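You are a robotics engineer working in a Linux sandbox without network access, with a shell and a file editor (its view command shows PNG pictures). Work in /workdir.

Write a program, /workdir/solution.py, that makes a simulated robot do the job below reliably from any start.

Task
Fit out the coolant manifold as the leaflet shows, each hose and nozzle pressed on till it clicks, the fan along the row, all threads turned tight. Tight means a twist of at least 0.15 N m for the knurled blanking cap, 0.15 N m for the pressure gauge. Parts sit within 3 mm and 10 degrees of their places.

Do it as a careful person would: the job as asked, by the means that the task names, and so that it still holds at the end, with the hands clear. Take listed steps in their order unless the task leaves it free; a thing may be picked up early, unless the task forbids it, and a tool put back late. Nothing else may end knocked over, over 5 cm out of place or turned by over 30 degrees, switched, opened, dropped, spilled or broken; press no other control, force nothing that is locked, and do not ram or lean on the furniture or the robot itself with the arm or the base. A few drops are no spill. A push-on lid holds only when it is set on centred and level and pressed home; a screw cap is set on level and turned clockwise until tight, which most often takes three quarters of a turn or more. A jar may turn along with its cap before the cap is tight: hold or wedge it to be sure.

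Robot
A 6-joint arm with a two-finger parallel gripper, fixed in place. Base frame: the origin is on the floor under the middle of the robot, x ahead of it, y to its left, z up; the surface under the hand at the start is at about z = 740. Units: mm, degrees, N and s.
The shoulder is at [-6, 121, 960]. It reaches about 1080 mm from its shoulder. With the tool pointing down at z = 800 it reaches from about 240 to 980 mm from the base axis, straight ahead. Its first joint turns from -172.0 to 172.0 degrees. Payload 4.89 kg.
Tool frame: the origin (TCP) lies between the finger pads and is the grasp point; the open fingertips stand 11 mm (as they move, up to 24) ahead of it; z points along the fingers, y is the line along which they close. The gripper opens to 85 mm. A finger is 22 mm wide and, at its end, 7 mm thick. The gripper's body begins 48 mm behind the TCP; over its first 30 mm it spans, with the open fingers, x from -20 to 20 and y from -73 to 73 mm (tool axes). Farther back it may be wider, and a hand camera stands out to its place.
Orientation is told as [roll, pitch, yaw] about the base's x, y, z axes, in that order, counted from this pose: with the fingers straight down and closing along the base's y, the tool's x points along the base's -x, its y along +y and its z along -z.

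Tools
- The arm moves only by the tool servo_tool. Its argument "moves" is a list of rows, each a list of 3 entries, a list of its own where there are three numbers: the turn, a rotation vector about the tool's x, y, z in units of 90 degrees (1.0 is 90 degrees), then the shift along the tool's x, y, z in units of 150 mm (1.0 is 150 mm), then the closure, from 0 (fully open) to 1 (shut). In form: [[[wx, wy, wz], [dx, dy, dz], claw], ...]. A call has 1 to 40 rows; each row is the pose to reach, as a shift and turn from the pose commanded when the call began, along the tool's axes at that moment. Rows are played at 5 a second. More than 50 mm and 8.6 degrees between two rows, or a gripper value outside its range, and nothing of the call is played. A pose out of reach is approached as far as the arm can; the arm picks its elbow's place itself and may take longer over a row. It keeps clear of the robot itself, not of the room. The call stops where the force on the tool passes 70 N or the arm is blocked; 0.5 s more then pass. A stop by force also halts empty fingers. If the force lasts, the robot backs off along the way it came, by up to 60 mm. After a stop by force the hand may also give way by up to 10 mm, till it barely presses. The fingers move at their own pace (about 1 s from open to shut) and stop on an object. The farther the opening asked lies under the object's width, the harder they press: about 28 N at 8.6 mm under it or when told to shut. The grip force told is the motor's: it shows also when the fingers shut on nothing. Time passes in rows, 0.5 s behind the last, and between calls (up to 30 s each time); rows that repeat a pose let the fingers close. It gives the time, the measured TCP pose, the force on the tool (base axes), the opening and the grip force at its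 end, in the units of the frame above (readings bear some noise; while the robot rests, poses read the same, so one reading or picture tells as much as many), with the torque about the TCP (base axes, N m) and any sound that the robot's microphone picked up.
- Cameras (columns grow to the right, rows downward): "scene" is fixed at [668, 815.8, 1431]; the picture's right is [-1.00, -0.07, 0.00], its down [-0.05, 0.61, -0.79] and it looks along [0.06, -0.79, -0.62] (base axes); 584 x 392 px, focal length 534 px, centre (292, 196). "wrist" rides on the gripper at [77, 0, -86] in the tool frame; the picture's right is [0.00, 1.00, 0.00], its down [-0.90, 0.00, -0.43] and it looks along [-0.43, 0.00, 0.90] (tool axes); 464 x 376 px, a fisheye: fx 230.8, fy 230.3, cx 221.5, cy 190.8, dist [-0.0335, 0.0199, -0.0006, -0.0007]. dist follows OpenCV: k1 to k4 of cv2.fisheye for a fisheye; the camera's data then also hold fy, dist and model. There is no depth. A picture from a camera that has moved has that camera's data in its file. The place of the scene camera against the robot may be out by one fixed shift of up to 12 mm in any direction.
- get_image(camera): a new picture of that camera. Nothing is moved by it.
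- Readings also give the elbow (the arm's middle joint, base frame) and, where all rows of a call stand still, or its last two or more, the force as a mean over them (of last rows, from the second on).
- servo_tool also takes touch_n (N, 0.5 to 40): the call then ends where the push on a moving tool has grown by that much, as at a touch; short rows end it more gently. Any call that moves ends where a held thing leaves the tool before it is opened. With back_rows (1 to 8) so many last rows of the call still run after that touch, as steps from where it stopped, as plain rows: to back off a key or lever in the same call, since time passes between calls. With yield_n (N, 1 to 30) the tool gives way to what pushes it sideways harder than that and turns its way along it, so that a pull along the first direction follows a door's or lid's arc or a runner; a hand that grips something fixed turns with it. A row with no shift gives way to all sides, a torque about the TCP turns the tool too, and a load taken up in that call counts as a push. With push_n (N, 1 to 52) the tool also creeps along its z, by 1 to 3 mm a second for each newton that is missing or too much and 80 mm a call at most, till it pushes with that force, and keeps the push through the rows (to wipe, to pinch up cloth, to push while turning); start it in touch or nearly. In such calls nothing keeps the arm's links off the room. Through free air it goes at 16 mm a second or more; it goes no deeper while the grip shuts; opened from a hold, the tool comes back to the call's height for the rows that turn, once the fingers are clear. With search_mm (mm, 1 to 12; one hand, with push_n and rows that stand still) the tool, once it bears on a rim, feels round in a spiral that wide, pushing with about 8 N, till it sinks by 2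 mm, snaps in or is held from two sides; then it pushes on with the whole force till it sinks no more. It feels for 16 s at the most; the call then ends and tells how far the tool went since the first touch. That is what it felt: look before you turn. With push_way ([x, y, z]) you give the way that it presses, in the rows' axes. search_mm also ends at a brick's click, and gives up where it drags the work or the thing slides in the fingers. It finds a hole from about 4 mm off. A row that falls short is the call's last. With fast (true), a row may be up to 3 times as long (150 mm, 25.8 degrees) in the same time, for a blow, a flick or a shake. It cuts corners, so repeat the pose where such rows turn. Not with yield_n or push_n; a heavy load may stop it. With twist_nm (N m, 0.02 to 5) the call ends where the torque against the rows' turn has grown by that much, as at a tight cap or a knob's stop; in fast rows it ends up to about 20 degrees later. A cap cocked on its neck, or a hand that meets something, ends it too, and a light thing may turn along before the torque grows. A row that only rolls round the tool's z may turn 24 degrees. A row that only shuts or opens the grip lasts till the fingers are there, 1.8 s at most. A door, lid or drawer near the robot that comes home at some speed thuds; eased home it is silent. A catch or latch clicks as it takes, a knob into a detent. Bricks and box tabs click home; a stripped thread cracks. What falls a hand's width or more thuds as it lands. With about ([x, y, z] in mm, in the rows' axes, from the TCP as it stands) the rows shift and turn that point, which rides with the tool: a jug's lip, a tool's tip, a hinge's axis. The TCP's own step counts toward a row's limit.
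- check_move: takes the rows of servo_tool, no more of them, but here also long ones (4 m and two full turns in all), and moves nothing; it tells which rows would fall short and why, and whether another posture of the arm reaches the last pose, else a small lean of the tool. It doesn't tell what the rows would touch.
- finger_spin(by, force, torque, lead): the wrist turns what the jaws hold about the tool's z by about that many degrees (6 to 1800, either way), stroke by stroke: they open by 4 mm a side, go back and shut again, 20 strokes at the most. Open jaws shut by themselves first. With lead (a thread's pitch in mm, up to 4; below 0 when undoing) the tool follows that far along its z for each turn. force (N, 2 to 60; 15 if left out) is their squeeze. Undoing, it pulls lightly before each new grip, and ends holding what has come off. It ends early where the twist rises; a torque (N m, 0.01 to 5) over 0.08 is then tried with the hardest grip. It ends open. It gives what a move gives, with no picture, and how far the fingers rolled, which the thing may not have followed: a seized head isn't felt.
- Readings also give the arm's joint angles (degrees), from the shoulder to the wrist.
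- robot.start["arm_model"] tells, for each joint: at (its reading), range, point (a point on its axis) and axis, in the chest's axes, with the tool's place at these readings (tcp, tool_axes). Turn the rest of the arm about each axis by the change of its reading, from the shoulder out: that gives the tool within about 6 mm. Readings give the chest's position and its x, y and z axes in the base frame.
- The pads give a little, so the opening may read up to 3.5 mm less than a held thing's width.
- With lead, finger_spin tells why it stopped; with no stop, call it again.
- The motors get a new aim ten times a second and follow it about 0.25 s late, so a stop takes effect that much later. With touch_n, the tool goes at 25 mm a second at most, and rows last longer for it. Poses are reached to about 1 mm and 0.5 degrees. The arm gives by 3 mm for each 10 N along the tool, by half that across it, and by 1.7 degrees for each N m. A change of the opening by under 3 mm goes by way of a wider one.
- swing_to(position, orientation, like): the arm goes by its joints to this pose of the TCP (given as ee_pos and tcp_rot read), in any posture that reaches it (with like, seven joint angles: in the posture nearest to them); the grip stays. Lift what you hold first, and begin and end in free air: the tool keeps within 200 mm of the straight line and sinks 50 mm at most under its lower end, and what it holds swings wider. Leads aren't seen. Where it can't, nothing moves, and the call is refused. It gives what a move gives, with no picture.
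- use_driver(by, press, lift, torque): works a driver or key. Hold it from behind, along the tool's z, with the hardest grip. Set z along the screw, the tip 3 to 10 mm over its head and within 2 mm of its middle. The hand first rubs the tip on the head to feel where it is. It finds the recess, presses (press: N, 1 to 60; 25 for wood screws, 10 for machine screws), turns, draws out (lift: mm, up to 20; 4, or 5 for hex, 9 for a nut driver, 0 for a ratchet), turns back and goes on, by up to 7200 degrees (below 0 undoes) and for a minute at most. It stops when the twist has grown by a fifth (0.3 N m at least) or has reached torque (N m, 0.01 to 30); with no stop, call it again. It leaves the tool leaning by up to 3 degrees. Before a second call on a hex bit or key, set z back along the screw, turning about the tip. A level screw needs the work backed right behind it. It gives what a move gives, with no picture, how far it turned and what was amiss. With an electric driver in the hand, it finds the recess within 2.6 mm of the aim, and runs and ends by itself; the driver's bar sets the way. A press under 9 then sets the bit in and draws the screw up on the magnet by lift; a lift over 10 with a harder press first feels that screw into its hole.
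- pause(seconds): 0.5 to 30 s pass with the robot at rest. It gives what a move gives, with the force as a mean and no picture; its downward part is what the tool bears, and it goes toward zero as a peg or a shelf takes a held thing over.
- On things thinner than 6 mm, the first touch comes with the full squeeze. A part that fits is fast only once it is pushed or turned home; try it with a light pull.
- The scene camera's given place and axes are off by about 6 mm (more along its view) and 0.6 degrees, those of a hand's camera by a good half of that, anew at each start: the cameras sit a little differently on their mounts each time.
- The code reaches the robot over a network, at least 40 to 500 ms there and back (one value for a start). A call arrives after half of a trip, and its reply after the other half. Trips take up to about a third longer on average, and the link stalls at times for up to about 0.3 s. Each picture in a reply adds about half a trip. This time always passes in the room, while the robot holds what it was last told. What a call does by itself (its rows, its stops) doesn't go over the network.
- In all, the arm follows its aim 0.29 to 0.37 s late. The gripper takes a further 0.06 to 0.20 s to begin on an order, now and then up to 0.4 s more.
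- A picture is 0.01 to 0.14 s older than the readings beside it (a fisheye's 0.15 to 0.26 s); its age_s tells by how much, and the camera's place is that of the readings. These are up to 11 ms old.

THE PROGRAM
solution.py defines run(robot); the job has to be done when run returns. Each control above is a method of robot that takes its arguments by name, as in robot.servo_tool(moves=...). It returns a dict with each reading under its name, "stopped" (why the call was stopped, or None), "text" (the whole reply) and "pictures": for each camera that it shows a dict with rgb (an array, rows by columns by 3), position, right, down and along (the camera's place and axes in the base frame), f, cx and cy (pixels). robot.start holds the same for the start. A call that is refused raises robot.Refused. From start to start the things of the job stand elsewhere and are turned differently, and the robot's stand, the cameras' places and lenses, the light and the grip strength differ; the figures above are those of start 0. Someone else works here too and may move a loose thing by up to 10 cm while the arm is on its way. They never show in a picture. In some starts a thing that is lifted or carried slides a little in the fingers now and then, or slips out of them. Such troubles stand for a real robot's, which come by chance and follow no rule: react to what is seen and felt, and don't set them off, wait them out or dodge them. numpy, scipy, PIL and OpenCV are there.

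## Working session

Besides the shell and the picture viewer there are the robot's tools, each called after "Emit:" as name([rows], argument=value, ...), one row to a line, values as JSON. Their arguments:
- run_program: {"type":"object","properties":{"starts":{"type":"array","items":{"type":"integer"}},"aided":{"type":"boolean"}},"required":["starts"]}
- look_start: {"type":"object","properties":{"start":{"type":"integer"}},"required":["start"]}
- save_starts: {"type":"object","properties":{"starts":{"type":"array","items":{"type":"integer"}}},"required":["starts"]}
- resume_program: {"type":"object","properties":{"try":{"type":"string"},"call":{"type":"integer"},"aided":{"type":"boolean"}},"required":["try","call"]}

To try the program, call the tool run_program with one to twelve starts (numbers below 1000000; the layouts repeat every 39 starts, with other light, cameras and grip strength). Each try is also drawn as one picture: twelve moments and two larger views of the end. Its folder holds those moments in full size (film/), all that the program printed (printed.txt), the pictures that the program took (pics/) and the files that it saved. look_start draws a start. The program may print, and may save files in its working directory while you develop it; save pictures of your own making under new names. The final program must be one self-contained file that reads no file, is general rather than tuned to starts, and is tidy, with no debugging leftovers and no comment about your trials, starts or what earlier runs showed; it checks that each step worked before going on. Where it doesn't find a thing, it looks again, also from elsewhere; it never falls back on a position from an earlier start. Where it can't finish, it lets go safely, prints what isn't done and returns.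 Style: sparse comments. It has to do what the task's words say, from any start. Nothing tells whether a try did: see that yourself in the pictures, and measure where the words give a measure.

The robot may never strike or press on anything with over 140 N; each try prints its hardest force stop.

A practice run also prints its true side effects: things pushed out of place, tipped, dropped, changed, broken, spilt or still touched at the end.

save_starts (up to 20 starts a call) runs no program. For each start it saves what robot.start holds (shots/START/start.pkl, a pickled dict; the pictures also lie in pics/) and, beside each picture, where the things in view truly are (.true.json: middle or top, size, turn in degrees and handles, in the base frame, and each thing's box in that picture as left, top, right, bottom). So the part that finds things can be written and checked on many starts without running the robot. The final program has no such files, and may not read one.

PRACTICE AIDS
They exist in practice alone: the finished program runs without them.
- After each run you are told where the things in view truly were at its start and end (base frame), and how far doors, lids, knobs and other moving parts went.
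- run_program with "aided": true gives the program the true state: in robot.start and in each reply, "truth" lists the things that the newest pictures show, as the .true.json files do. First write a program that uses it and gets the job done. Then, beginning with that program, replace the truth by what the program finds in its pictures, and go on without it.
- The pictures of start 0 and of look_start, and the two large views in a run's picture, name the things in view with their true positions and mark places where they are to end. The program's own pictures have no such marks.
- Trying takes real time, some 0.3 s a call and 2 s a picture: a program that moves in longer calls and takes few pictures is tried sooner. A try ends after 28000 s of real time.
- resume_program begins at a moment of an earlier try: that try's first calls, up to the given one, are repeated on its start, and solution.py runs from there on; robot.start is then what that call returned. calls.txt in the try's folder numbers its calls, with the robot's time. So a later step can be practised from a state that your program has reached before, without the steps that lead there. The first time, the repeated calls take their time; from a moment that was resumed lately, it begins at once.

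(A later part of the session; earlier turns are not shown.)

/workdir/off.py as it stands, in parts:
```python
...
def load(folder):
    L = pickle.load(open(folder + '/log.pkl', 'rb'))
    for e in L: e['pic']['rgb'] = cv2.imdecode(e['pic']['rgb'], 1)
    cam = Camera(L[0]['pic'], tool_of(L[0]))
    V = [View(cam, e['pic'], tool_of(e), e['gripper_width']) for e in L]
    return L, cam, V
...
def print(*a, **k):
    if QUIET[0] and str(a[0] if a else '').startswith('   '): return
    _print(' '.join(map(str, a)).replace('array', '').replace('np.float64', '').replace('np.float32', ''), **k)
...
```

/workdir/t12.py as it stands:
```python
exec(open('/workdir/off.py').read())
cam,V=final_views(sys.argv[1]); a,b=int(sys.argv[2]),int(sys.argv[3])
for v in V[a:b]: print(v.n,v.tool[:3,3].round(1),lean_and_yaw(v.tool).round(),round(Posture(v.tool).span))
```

```bash
cd /workdir && python t12.py runs/029_start204 9 60; sed -n 70,175p runs/029_start204/calls.txt | tr '\n' ';'; echo; grep -n "the arm stopped" -B25 -A12 solution.py; grep -n "touch_n\|touch=" solution.py
```

```text
25 [782.2 -90.9 955. ] [ -0.   0. 120.] 660
28 [779.7 -89.7 955. ] [ -0. -15.   0.] 590
31 [780.6 -89.6 955.8] [  -0.   -0. -120.] 657
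34 [ 865.  -117.7  829.2] [ 0. -0.  3.] 711
38 [ 866.3 -116.6  767.2] [ 0. -0.  2.] 705
49 [ 799.2 -405.2  922.3] [ 0. -0. 86.] 760
52 [ 757.3 -343.2  923. ] [ -0.   0. -24.] 696
54 [ 831.  -326.5  923.5] [  -0.    0. -134.] 755
57 [716.7 -87.6 814.9] [-0. -0. -0.] 557
61 [716.5 -87.3 775.2] [-0. -0.  0.] 551
64 [716.6 -87.3 774.1] [-0.  0. -0.] 552
67 [757. -93. 841.] [-0.  0. 70.] 604
81 [782.8 -88.8 955.5] [   0.    0. -120.] 660
84 [779.7 -90.9 954.4] [  0. -15.  -0.] 589
86 [782.2 -91.  955.2] [  0.  -0. 120.] 659
88 [855.3   7.1 803.9] [-0.  0. 10.] 690
92 [855.5   8.1 767.6] [-0.  0. 10.] 686
94 [855.5   8.1 767.8] [-0.  0. 10.] 686
104 [618.9 -41.7 923.9] [  0.  -0. 110.] 489
106 [556.1  -1.6 922.6] [ 0.  0. -0.] 430
109 [614.8  44.5 922.7] [  -0.    0. -110.] 486
111 [600.   -1.3 803.4] [ 0.  0. 45.] 433
114 [600.   -1.  767.6] [ 0.  0. 45.] 427
116 [600.1  -1.  767.9] [ 0.  0. 45.] 427
120 [760.3 -15.8 837. ] [-0.  0. 80.] 601
133 [781.6 -89.5 954.5] [   0.    0. -120.] 660
135 [780.  -90.9 954.7] [  0. -15.   0.] 590
137 [780.7 -90.7 955.1] [  0.  -0. 120.] 657
140 [870.6  63.9 802. ] [-0.  0. 53.] 707
142 [894.7  24.  921.9] [  0.  -0. 114.] 752
144 [828.8  60.  923. ] [-0. -0.  4.] 690
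146 [885.5 110.3 922.8] [  -0.    0. -106.] 751
150 [828.2  96.4 804.2] [ 0. -0. 65.] 668
153 [829.7  96.7 767.7] [ 0. -0. 65.] 665
155 [829.7  96.7 767.8] [ 0. -0. 65.] 665
158 [ 758.4 -169.3  834.3] [ 0.  0. 60.] 617
170 [781.  -88.5 955.3] [  -0.   -0. -120.] 658
172 [779.4 -90.6 955.1] [ -0. -15.   0.] 588
174 [780.9 -89.7 954. ] [  0.  -0. 120.] 657
176 [779.5 162.4 893.4] [ 0.  0. 58.] 650
181 [781.9 161.5 807.5] [-0.  0. 58.] 635
183 [781.9 161.3 807.6] [-0. -0. 58.] 633
186 [822.3 -63.6 863.7] [-1. -0. 80.] 667
196 [780.3 -91.9 953.7] [  0.  -0. 120.] 657
199 [777.5 -90.4 954. ] [  0. -15.  -0.] 586
201 [780.  -90.1 955.1] [   0.   -0. -120.] 656
204 [912.7 210.7 848.4] [-0. -0. 63.] 779
208 [912.1 213.8 779.5] [ 0. -0. 63.] 770
210 [912.1 213.8 779.5] [ 0. -0. 63.] 770
213 [821.3  -8.1 848. ] [ 1. -0. 70.] 661
224 [782.9 -92.8 955.2] [ -0.  -0. 120.] 660
70 284.3 s servo_tool;71 284.4 s get_image;72 286.0 s servo_tool;73 286.1 s get_image;74 288.2 s servo_tool;75 290.1 s servo_tool;76 295.1 s servo_tool;77 299.1 s servo_tool;78 300.7 s servo_tool;79 302.3 s servo_tool;80 303.9 s servo_tool;81 308.7 s servo_tool;82 308.8 s get_image;83 313.9 s servo_tool;84 314.0 s get_image;85 319.1 s servo_tool;86 319.2 s get_image;87 327.1 s servo_tool;88 327.2 s get_image;89 329.4 s servo_tool;90 332.4 s servo_tool;91 332.6 s get_image;92 334.2 s servo_tool;93 334.3 s get_image;94 336.4 s servo_tool;95 340.2 s servo_tool;96 340.3 s get_image;97 342.8 s servo_tool;98 344.2 s servo_tool;99 346.7 s servo_tool;100 348.1 s servo_tool;101 391.3 s finger_spin;102 428.9 s finger_spin;103 430.6 s servo_tool;104 432.2 s servo_tool;105 433.9 s servo_tool;106 436.9 s servo_tool;107 437.0 s get_image;108 442.9 s servo_tool;109 443.0 s get_image;110 448.9 s servo_tool;111 448.9 s get_image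;112 454.2 s servo_tool;113 454.3 s get_image;114 458.8 s servo_tool;115 458.9 s get_image;116 463.9 s servo_tool;117 464.0 s get_image;118 469.1 s servo_tool;119 469.2 s get_image;120 476.2 s servo_tool;121 478.9 s servo_tool;122 479.0 s get_image;123 481.1 s servo_tool;124 484.3 s servo_tool;125 484.4 s get_image;126 486.0 s servo_tool;127 486.1 s get_image;128 488.0 s servo_tool;129 492.8 s servo_tool;130 492.9 s get_image;131 495.3 s servo_tool;132 497.8 s servo_tool;133 499.1 s servo_tool;134 542.1 s finger_spin;135 580.4 s finger_spin;136 582.0 s servo_tool;137 583.6 s servo_tool;138 585.1 s servo_tool;139 588.4 s servo_tool;140 588.4 s get_image;141 594.3 s servo_tool;142 594.4 s get_image;143 600.3 s servo_tool;144 600.4 s get_image;145 605.5 s servo_tool;146 605.6 s get_image;147 607.7 s servo_tool;148 612.7 s servo_tool;149 614.0 s servo_tool;150 614.1 s get_image;151 615.7 s servo_tool;152 615.8 s get_image;153 617.8 s servo_tool;154 622.1 s servo_tool;155 622.2 s get_image;156 624.6 s servo_tool;157 626.0 s servo_tool;158 632.1 s servo_tool;159 634.7 s servo_tool;160 636.3 s servo_tool;161 637.6 s servo_tool;162 639.8 s servo_tool;163 641.6 s servo_tool;164 644.4 s servo_tool;165 644.5 s get_image;166 650.3 s servo_tool;167 650.4 s get_image;168 656.3 s servo_tool;169 656.4 s get_image;170 663.5 s servo_tool;171 666.0 s servo_tool;172 666.1 s get_image;173 668.2 s servo_tool;174 672.5 s servo_tool;175 673.9 s servo_tool;
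331-class Arm:
332-    def __init__(self, robot):
333-        self.robot, self.reply = robot, robot.start
334-        self.aim, self.closure, self.clicked = self.pose, 0.0, False
335-
336-    @property
337-    def pose(self):
338-        T = pose(self.reply["ee_pos"])
339-        T[:3, :3] = Rotation.from_euler("xyz", self.reply["tcp_rot"], degrees=True).as_matrix()
340-        return T @ DOWN
341-
342-    @property
343-    def width(self):
344-        return self.reply["gripper_width"]
345-
346-    def call(self, tool, **arguments):
347-        try:
348-            self.reply = getattr(self.robot, tool)(**arguments)
349-        except self.robot.Refused as refusal:
350-            raise Trouble(f"{tool} was refused: {refusal}") from None
351-        for sound in re.findall("snap|pop", " ".join(re.findall("heard.*", self.reply["text"]))):
352-            self.clicked = sound == "snap"
353-        return self.reply
354-
355-    def follow(self, poses, **limits):
356:        """Plays the poses as rows; returns why the arm stopped early, or None."""
357-        while poses:
358-            rows = []
359-            for T in poses[:40]:
360-                step = between(self.aim, T)
361-                if rows and np.linalg.norm(turn_of(step)) > 160:
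362-                    break
363-                rows.append([(turn_of(step) / 90).tolist(), (step[:3, 3] / 150).tolist(), self.closure])
364-            reply = self.call("servo_tool", moves=rows, **limits)
365-            self.aim, poses = poses[len(rows) - 1], poses[len(rows):]
366-            stopped = reply["stopped"] or ("out of reach" if "out of reach" in reply["text"] else None)
367-            if stopped or "push_n" in limits:
368-                self.aim = self.pose
--
1153-# ---------------------------------------------------------------- the job
1154-
1155-class Job:
1156-    def __init__(self, robot):
1157-        self.robot, self.arm, self.scene = robot, Arm(robot), Scene()
1158-        self.camera = Camera(robot.start["pictures"]["wrist"], self.arm.pose)
1159-        self.planner = Planner(self.scene, self.camera)
1160-        self.grasp = self.gripped_at = self.held = self.hold = None
1161-        self.stations, self.rounds, self.unsure = [], [], []
1162-
1163-    # ---- moving and looking
1164-
1165-    def travel(self, goal):
1166-        corners = self.planner.route(self.arm.aim, goal, round(self.arm.width), self.held, self.hold)
1167-        if corners is None:
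1168-            raise Impasse("there is no clear way for the arm")
1169-        rows = [T for a, b in zip(corners, corners[1:]) if not np.allclose(a, b) for T in line(a, b) + [b]]
1170-        self.check(self.arm.follow(rows + [goal]))
1171-
1172-    def check(self, stopped=None):
1173-        if self.held and self.arm.width < 6:
1174-            part, self.held = self.held, None
1175-            part.pose = self.arm.pose @ self.hold
1176-            raise Trouble(f"the {part.name} left the fingers")
1177-        if stopped:
1178:            raise Trouble(f"the arm stopped: {stopped}")
1179-
1180-    def look(self, T=None):
1181-        if T is not None:
1182-            self.travel(T)
1183-        picture = self.robot.get_image(camera="wrist")["pictures"]["wrist"]
1184-        return View(self.camera, picture, self.arm.pose, self.arm.width)
1185-
1186-    def look_from(self, poses):
1187-        """Views from all the poses, in their order; the arm begins at the nearer end."""
1188-        self.arm.set_width(FULL_WIDTH)
1189-        if poses and len(line(self.arm.aim, poses[-1])) < len(line(self.arm.aim, poses[0])):
1190-            return [self.look(T) for T in poses[::-1]][::-1]
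1275:        self.check(arm.approach(part.pose @ grasp.tool, touch_n=6))
1300:        self.check(self.arm.approach(self.tool_for(seat, 18), touch_n=6))
1303:        self.check(self.arm.creep(shifted(self.arm.aim, LIFT * UP), 5, touch_n=8))
1326:        self.arm.creep(self.tool_for(place, -12), 1.5, touch_n=2.5)
1348:            arm.creep(self.tool_for(seat, -depth), 1, touch_n=force)
1358:        if not arm.creep(shifted(arm.aim, 7 * UP), 0.4, touch_n=3):
1374:        arm.creep(self.tool_for(seat, -4), 1.5, touch_n=3)
1417:            self.arm.creep(self.tool_for(seat, (part.pose - seat)[2, 3]), 1, touch_n=20)
1436:            self.arm.creep(shifted(self.arm.aim, -200 * UP), 3, touch_n=3)
```

View /workdir/runs/029_start204/film.png

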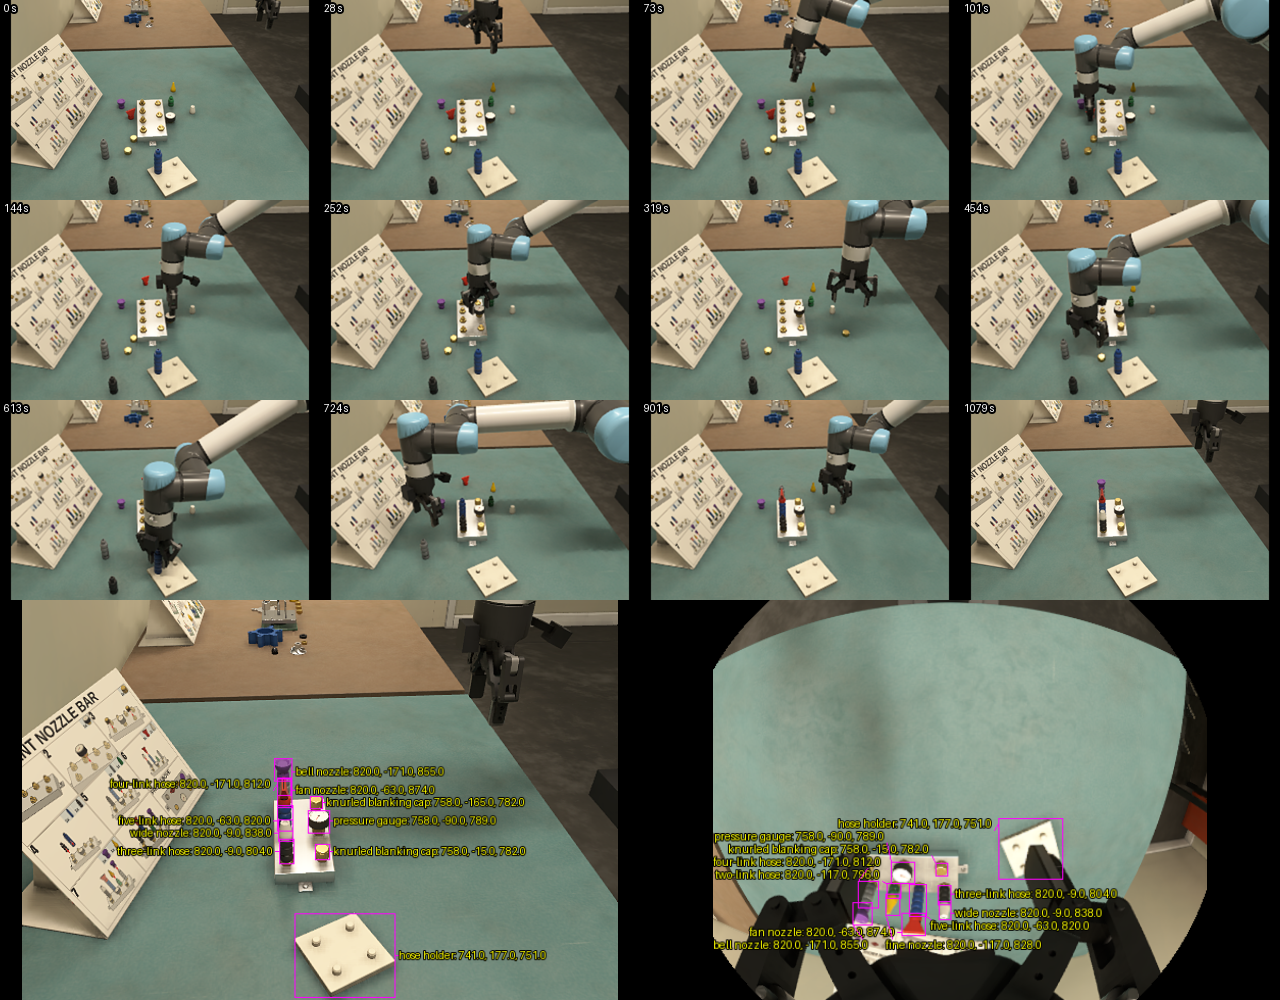

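```bash
cd /workdir && ls runs/029_start204/pics | head -80 | tr '\n' ' '; echo; sed -n 1255,1310p solution.py; sed -n 1420,1506p solution.py; python - <<'E'
import json,glob
for f in glob.glob('/workdir/shots/204/**/*scene.true.json',recursive=True):
    d=json.load(open(f))
    for t in (d if isinstance(d,list) else d.get('things',d)): print(t)
E
```

```text
000_scene.json 000_scene.png 000_wrist.json 000_wrist.png 002_wrist.json 002_wrist.png 005_wrist.json 005_wrist.png 007_wrist.json 007_wrist.png 011_wrist.json 011_wrist.png 014_wrist.json 014_wrist.png 016_wrist.json 016_wrist.png 019_wrist.json 019_wrist.png 022_wrist.json 022_wrist.png 025_wrist.json 025_wrist.png 028_wrist.json 028_wrist.png 031_wrist.json 031_wrist.png 034_wrist.json 034_wrist.png 038_wrist.json 038_wrist.png 049_wrist.json 049_wrist.png 052_wrist.json 052_wrist.png 054_wrist.json 054_wrist.png 057_wrist.json 057_wrist.png 061_wrist.json 061_wrist.png 064_wrist.json 064_wrist.png 067_wrist.json 067_wrist.png 081_wrist.json 081_wrist.png 084_wrist.json 084_wrist.png 086_wrist.json 086_wrist.png 088_wrist.json 088_wrist.png 092_wrist.json 092_wrist.png 094_wrist.json 094_wrist.png 104_wrist.json 104_wrist.png 106_wrist.json 106_wrist.png 109_wrist.json 109_wrist.png 111_wrist.json 111_wrist.png 114_wrist.json 114_wrist.png 116_wrist.json 116_wrist.png 120_wrist.json 120_wrist.png 133_wrist.json 133_wrist.png 135_wrist.json 135_wrist.png 137_wrist.json 137_wrist.png 140_wrist.json 140_wrist.png 142_wrist.json 142_wrist.png 
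        T, fit = match.settle(part.pose, slack, reaches=(6, 4, 2))
        _, agreement, seen = match.rate(T)
        there = fit > 0.7 or fit > 0.4 and (agreement > 0 or seen < 0.25)
        if there and (abs(T[2, 2]) < 0.9 or match.right_way_up(T) is T):
            part.pose = T
        elif (there or agreement < 0.6) and part.false_alarms < 2:
            raise Trouble(f"the {part.name} is not as it was")

    def grip(self, grasp):
        part, arm = grasp.part, self.arm
        self.grasp, self.unsure = grasp, [part]
        self.gripped_at = part.pose @ grasp.tool
        arm.clicked = part.clicked and self.scene.on_port(part)
        view, = self.look_from([grasp.hover(part.pose)])
        moved = [other for other in self.scene.missing([view]) if other.false_alarms < 2]
        if moved:
            self.unsure = moved
            raise Trouble("no longer in its place: " + ", ".join(p.name for p in moved))
        self.confirm(part, view)
        arm.set_width(grasp.opening)
        self.check(arm.approach(part.pose @ grasp.tool, touch_n=6))
        self.confirm(part, self.look())
        arm.set_width(0)
        self.held, self.hold = part, between(arm.pose, part.pose)
        self.hold[1, 3] -= (self.hold @ grasp.tool)[1, 3]
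        self.check()

    def extent(self):
        """The picture rows between which the held part shows, and how well its outline fits."""
        view, part = self.look(), self.held
        T, pads = view.tool @ self.hold, view.tool @ pose((fingertip(self.arm.width) - 10) * UP)
        T, fit = Match(self.scene, part, [view], T).settle(T, IN_FINGERS, pads, (7, 4, 2.5, 2))
        rows = view.project(apply(T, np.vstack(part.contour(T, view.pose[:3, 3]))))[:, 1]
        return np.array([rows.min(), rows.max()]), fit

    def carry_to(self, seat):
        """Brings the held part to just over its seat and makes sure that it has not slid on the way."""
        part = self.held
        before, was_clear = self.extent()
        self.lift()
        self.travel(self.tool_for(seat, 34))
        after, clear = self.extent()
        if was_clear > 0.75 and (clear < 0.5 or np.abs(after - before).max() > 2.8) and part.slides < 3:
            part.slides += 1
            raise Trouble(f"the {part.name} slid in the fingers")
        self.check(self.arm.approach(self.tool_for(seat, 18), touch_n=6))

    def lift(self):
        self.check(self.arm.creep(shifted(self.arm.aim, LIFT * UP), 5, touch_n=8))

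    def tool_for(self, at, above=0):
        """The tool's pose that puts the held part at a pose, or over it."""
        return shifted(at @ np.linalg.inv(self.hold), above * UP)

    def height_over(self, seat):
        return (self.arm.pose - self.tool_for(seat))[2, 3]
            self.carry_to(seat)
        (self.screw_on if part.screwed else self.press_on)(part, seat)
        views = self.look_from(self.stations)
        part.fitted = self.judge(part, views)
        self.rounds, self.unsure = views, []

    # ---- keeping at it

    def let_go(self):
        """Sets a held part down at a free place, or failing that on whatever lies below."""
        try:
            if self.held:
                self.set_down()
        except Trouble as trouble:
            print(trouble)
        if self.held:
            self.arm.creep(shifted(self.arm.aim, -200 * UP), 3, touch_n=3)
            self.release(self.arm.pose @ self.hold)

    def recover(self):
        """Frees the hand and finds the parts whose places are in doubt."""
        expected = {part: part.pose for part in self.unsure if part.pose is not None and part is not self.held}
        if self.grasp:
            self.planner.failed.append(self.gripped_at)
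        if self.held:
            self.let_go()
        elif self.grasp and self.arm.pose[2, 3] < self.grasp.hover(self.grasp.part.pose)[2, 3] - 5:
            self.release(self.grasp.part.pose)
        self.search()
        for part, T in expected.items():
            unmoved = part.pose is not None and apart(part.pose, T) < 4
            part.false_alarms = part.false_alarms + 1 if unmoved else 0

    def persist(self, part, step, done):
        impasses = 0
        for _ in range(25):
            try:
                if self.unsure:
                    self.recover()
                if part.pose is None or done(part) or impasses > 2:
                    return
                step(part)
            except Trouble as trouble:
                print(trouble)
                impasses += isinstance(trouble, Impasse)
                self.unsure = self.unsure or [part]

    def work(self):
        parts = self.scene.parts
        self.survey()
        for part in parts:
            self.persist(part, self.restage, self.planner.handy)
        for _ in range(3):
            if all(self.fit(part) for part in parts) and self.all_in_place():
                return

    def fit(self, part):
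        if not part.fitted:
            self.unsure += [part] if part.pose is None else []
            self.persist(part, self.advance, lambda p: p.fitted)
        return part.fitted

    def all_in_place(self):
        """A nozzle in its place shows that its hose is too."""
        for part in self.scene.parts:
            try:
                if part.fitted and (part.screwed or part.base):
                    part.fitted = self.judge(part, self.rounds)
            except Trouble as trouble:
                print(trouble)
        return all(part.fitted for part in self.scene.parts)

    def finish(self):
        self.let_go()
        self.arm.follow(line(self.arm.aim, backed(self.arm.aim, 25), 20))
        self.travel(PARKED)


def run(robot):
    job = Job(robot)
    for stage in (job.work, job.finish):
        try:
            stage()
        except Trouble as trouble:
            print(trouble)
    left = [part.name for part in job.scene.parts if not part.fitted]
    print("Not done: " + ", ".join(left) if left else "The manifold is fitted out.")
{'name': 'three-link hose', 'centre': [911.0, 214.0, 770.0], 'size': [24.0, 23.0, 60.0], 'yaw': -75.0, 'tilt': 0, 'foot_top_z': [740.0, 800.0], 'box': [191, 345, 210, 382]}
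{'name': 'wide nozzle', 'centre': [624.0, -134.0, 755.0], 'size': [24.0, 22.0, 31.0], 'yaw': -161.0, 'tilt': 0, 'foot_top_z': [740.0, 771.0], 'box': [349, 206, 361, 224]}
{'name': 'five-link hose', 'centre': [781.0, 162.0, 798.0], 'size': [24.0, 23.0, 92.0], 'yaw': -65.0, 'tilt': 0, 'foot_top_z': [752.0, 844.0], 'box': [280, 291, 296, 342]}
{'name': 'fan nozzle', 'centre': [865.0, -117.0, 760.0], 'size': [42.0, 22.0, 40.0], 'yaw': -148.0, 'tilt': 0, 'foot_top_z': [740.0, 780.0], 'box': [224, 211, 244, 235]}
{'name': 'two-link hose', 'centre': [703.0, -190.0, 762.0], 'size': [24.0, 23.0, 44.0], 'yaw': -62.0, 'tilt': 0, 'foot_top_z': [740.0, 784.0], 'box': [308, 188, 319, 209]}
{'name': 'fine nozzle', 'centre': [681.0, -296.0, 762.0], 'size': [24.0, 22.0, 44.0], 'yaw': -132.0, 'tilt': 0, 'foot_top_z': [740.0, 784.0], 'box': [312, 161, 323, 181]}
{'name': 'four-link hose', 'centre': [945.0, 80.0, 778.0], 'size': [24.0, 23.0, 76.0], 'yaw': -165.0, 'tilt': 0, 'foot_top_z': [740.0, 816.0], 'box': [174, 272, 193, 313]}
{'name': 'bell nozzle', 'centre': [904.0, -188.0, 756.0], 'size': [32.0, 32.0, 33.0], 'yaw': -53.0, 'tilt': 0, 'foot_top_z': [740.0, 773.0], 'box': [208, 193, 224, 214]}
{'name': 'knurled blanking cap', 'centre': [873.0, 65.0, 747.0], 'size': [25.0, 25.0, 15.0], 'yaw': -13.0, 'tilt': 0, 'foot_top_z': [740.0, 755.0], 'box': [222, 288, 237, 304]}
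{'name': 'knurled blanking cap', 'centre': [855.0, 8.0, 747.0], 'size': [25.0, 25.0, 15.0], 'yaw': 43.0, 'tilt': 0, 'foot_top_z': [740.0, 755.0], 'box': [233, 265, 248, 280]}
{'name': 'pressure gauge', 'centre': [717.0, -87.0, 754.0], 'size': [40.0, 40.0, 29.0], 'yaw': 118.0, 'tilt': 0, 'foot_top_z': [740.0, 769.0], 'box': [302, 220, 323, 242]}
```

```bash
cd /workdir && python - <<'E'
from PIL import Image
ims=[Image.open(f'runs/029_start204/pics/{n:03d}_wrist.png').convert('RGB') for n in (88,92,94,106,114,140)]
w,h=ims[0].size
o=Image.new('RGB',(3*w,2*h))
for i,m in enumerate(ims): o.paste(m,((i%3)*w,(i//3)*h))
o.save('viz/touch204.png')
E
grep -n "^LIFT" solution.py; grep -n "def creep" -A8 solution.py; grep -n "def set_down" -A22 solution.py; for d in runs/029_*; do echo "== $d"; cat $d/printed.txt; echo; done
```

```text
373:    def creep(self, goal, step=2.0, **limits):
374-        """A slow straight move, which also works off the joints' friction."""
375-        return self.follow(line(self.aim, goal, step, eased=False) + [goal], **limits)
376-
377-    def approach(self, goal, **limits):
378-        """Comes straight in, slowly at the end, so as to stand exactly at the goal."""
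379-        near = shifted(goal, unit(self.aim[:3, 3] - goal[:3, 3]) * 10)
380-        poses = line(self.aim, near, 10, eased=False) + line(near, goal, 2, eased=False)
381-        stopped = self.follow(poses + [goal], **limits)
1319:    def set_down(self):
1320-        self.grasp.tool = np.linalg.inv(self.hold)
1321-        place = self.planner.place(self.grasp)
1322-        if place is None:
1323-            raise Impasse(f"there is no free place for the {self.held.name}")
1324-        self.lift()
1325-        self.travel(self.tool_for(place, 22))
1326-        self.arm.creep(self.tool_for(place, -12), 1.5, touch_n=2.5)
1327-        self.check()
1328-        self.release(place)
1329-
1330-    def restage(self, part):
1331-        """Sets a part down where, and as, it is easier to grip; first moves neighbours that hinder that."""
1332-        scene = self.scene
1333-        near = sorted(scene.loose(part), key=lambda other: apart(other.pose, part.pose))
1334-        candidates = [part] + [other for other in near if apart(other.pose, part.pose) < 120]
1335-        for plan, candidate in product((self.planner.restaging, self.planner.extraction), candidates):
1336-            if grasp := plan(candidate, scene.points(candidate)):
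1337-                self.grip(grasp)
1338-                self.set_down()
1339-                return self.search()
1340-        raise Impasse(f"the {part.name} cannot be gripped")
1341-
== runs/029_start195
The manifold is fitted out.

== runs/029_start196
the fan nozzle slid in the fingers
The manifold is fitted out.

== runs/029_start197
The manifold is fitted out.

== runs/029_start198
no longer in its place: pressure gauge
The manifold is fitted out.

== runs/029_start199
The manifold is fitted out.

== runs/029_start200
The manifold is fitted out.

== runs/029_start201
The manifold is fitted out.

== runs/029_start202
The manifold is fitted out.

== runs/029_start203
the pressure gauge slid in the fingers
no longer in its place: pressure gauge
The manifold is fitted out.

== runs/029_start204
the arm stopped: stopped in row 5: the force on the tool changed by as much as was asked; the commanded pose now lies on the row's line, as far along as the tool got
no longer in its place: right blanking cap
The manifold is fitted out.

== runs/029_start207
The manifold is fitted out.

== runs/029_start223
The manifold is fitted out.
```

View /workdir/viz/touch204.png

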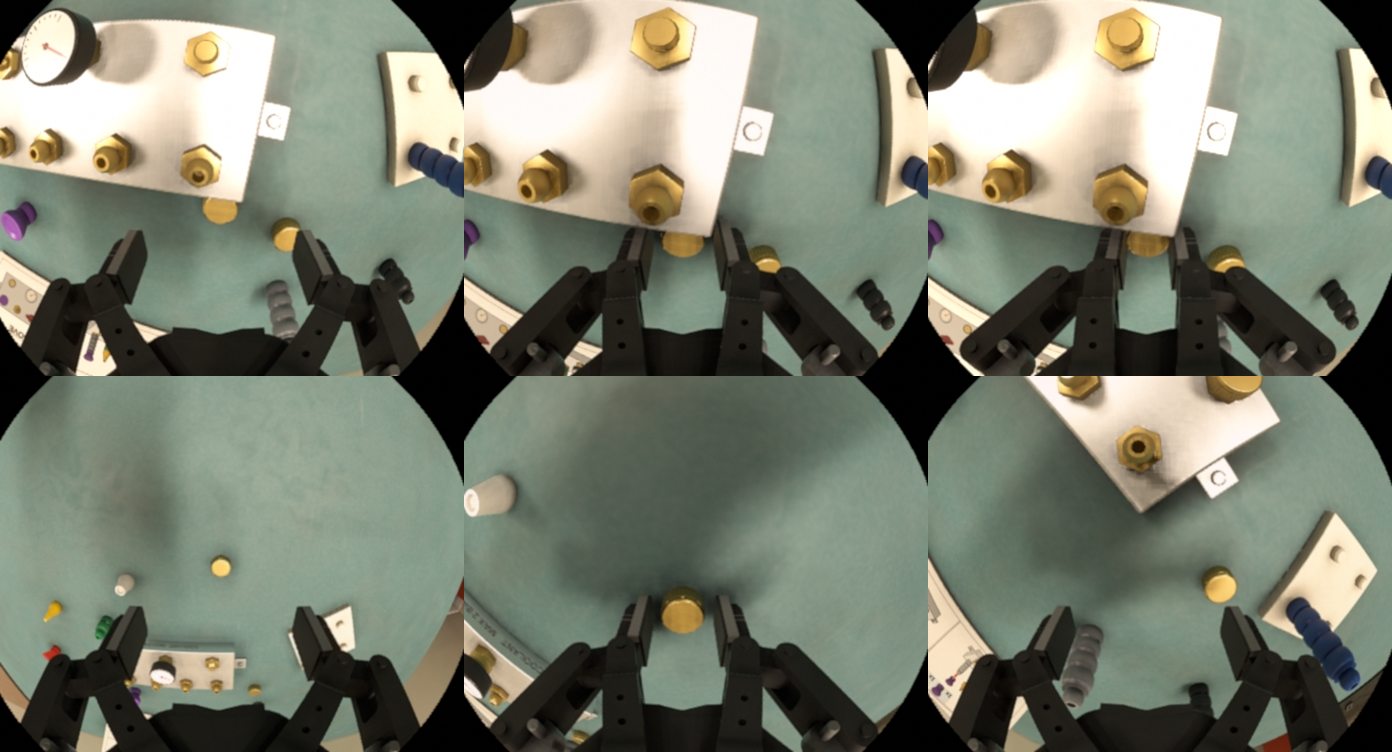

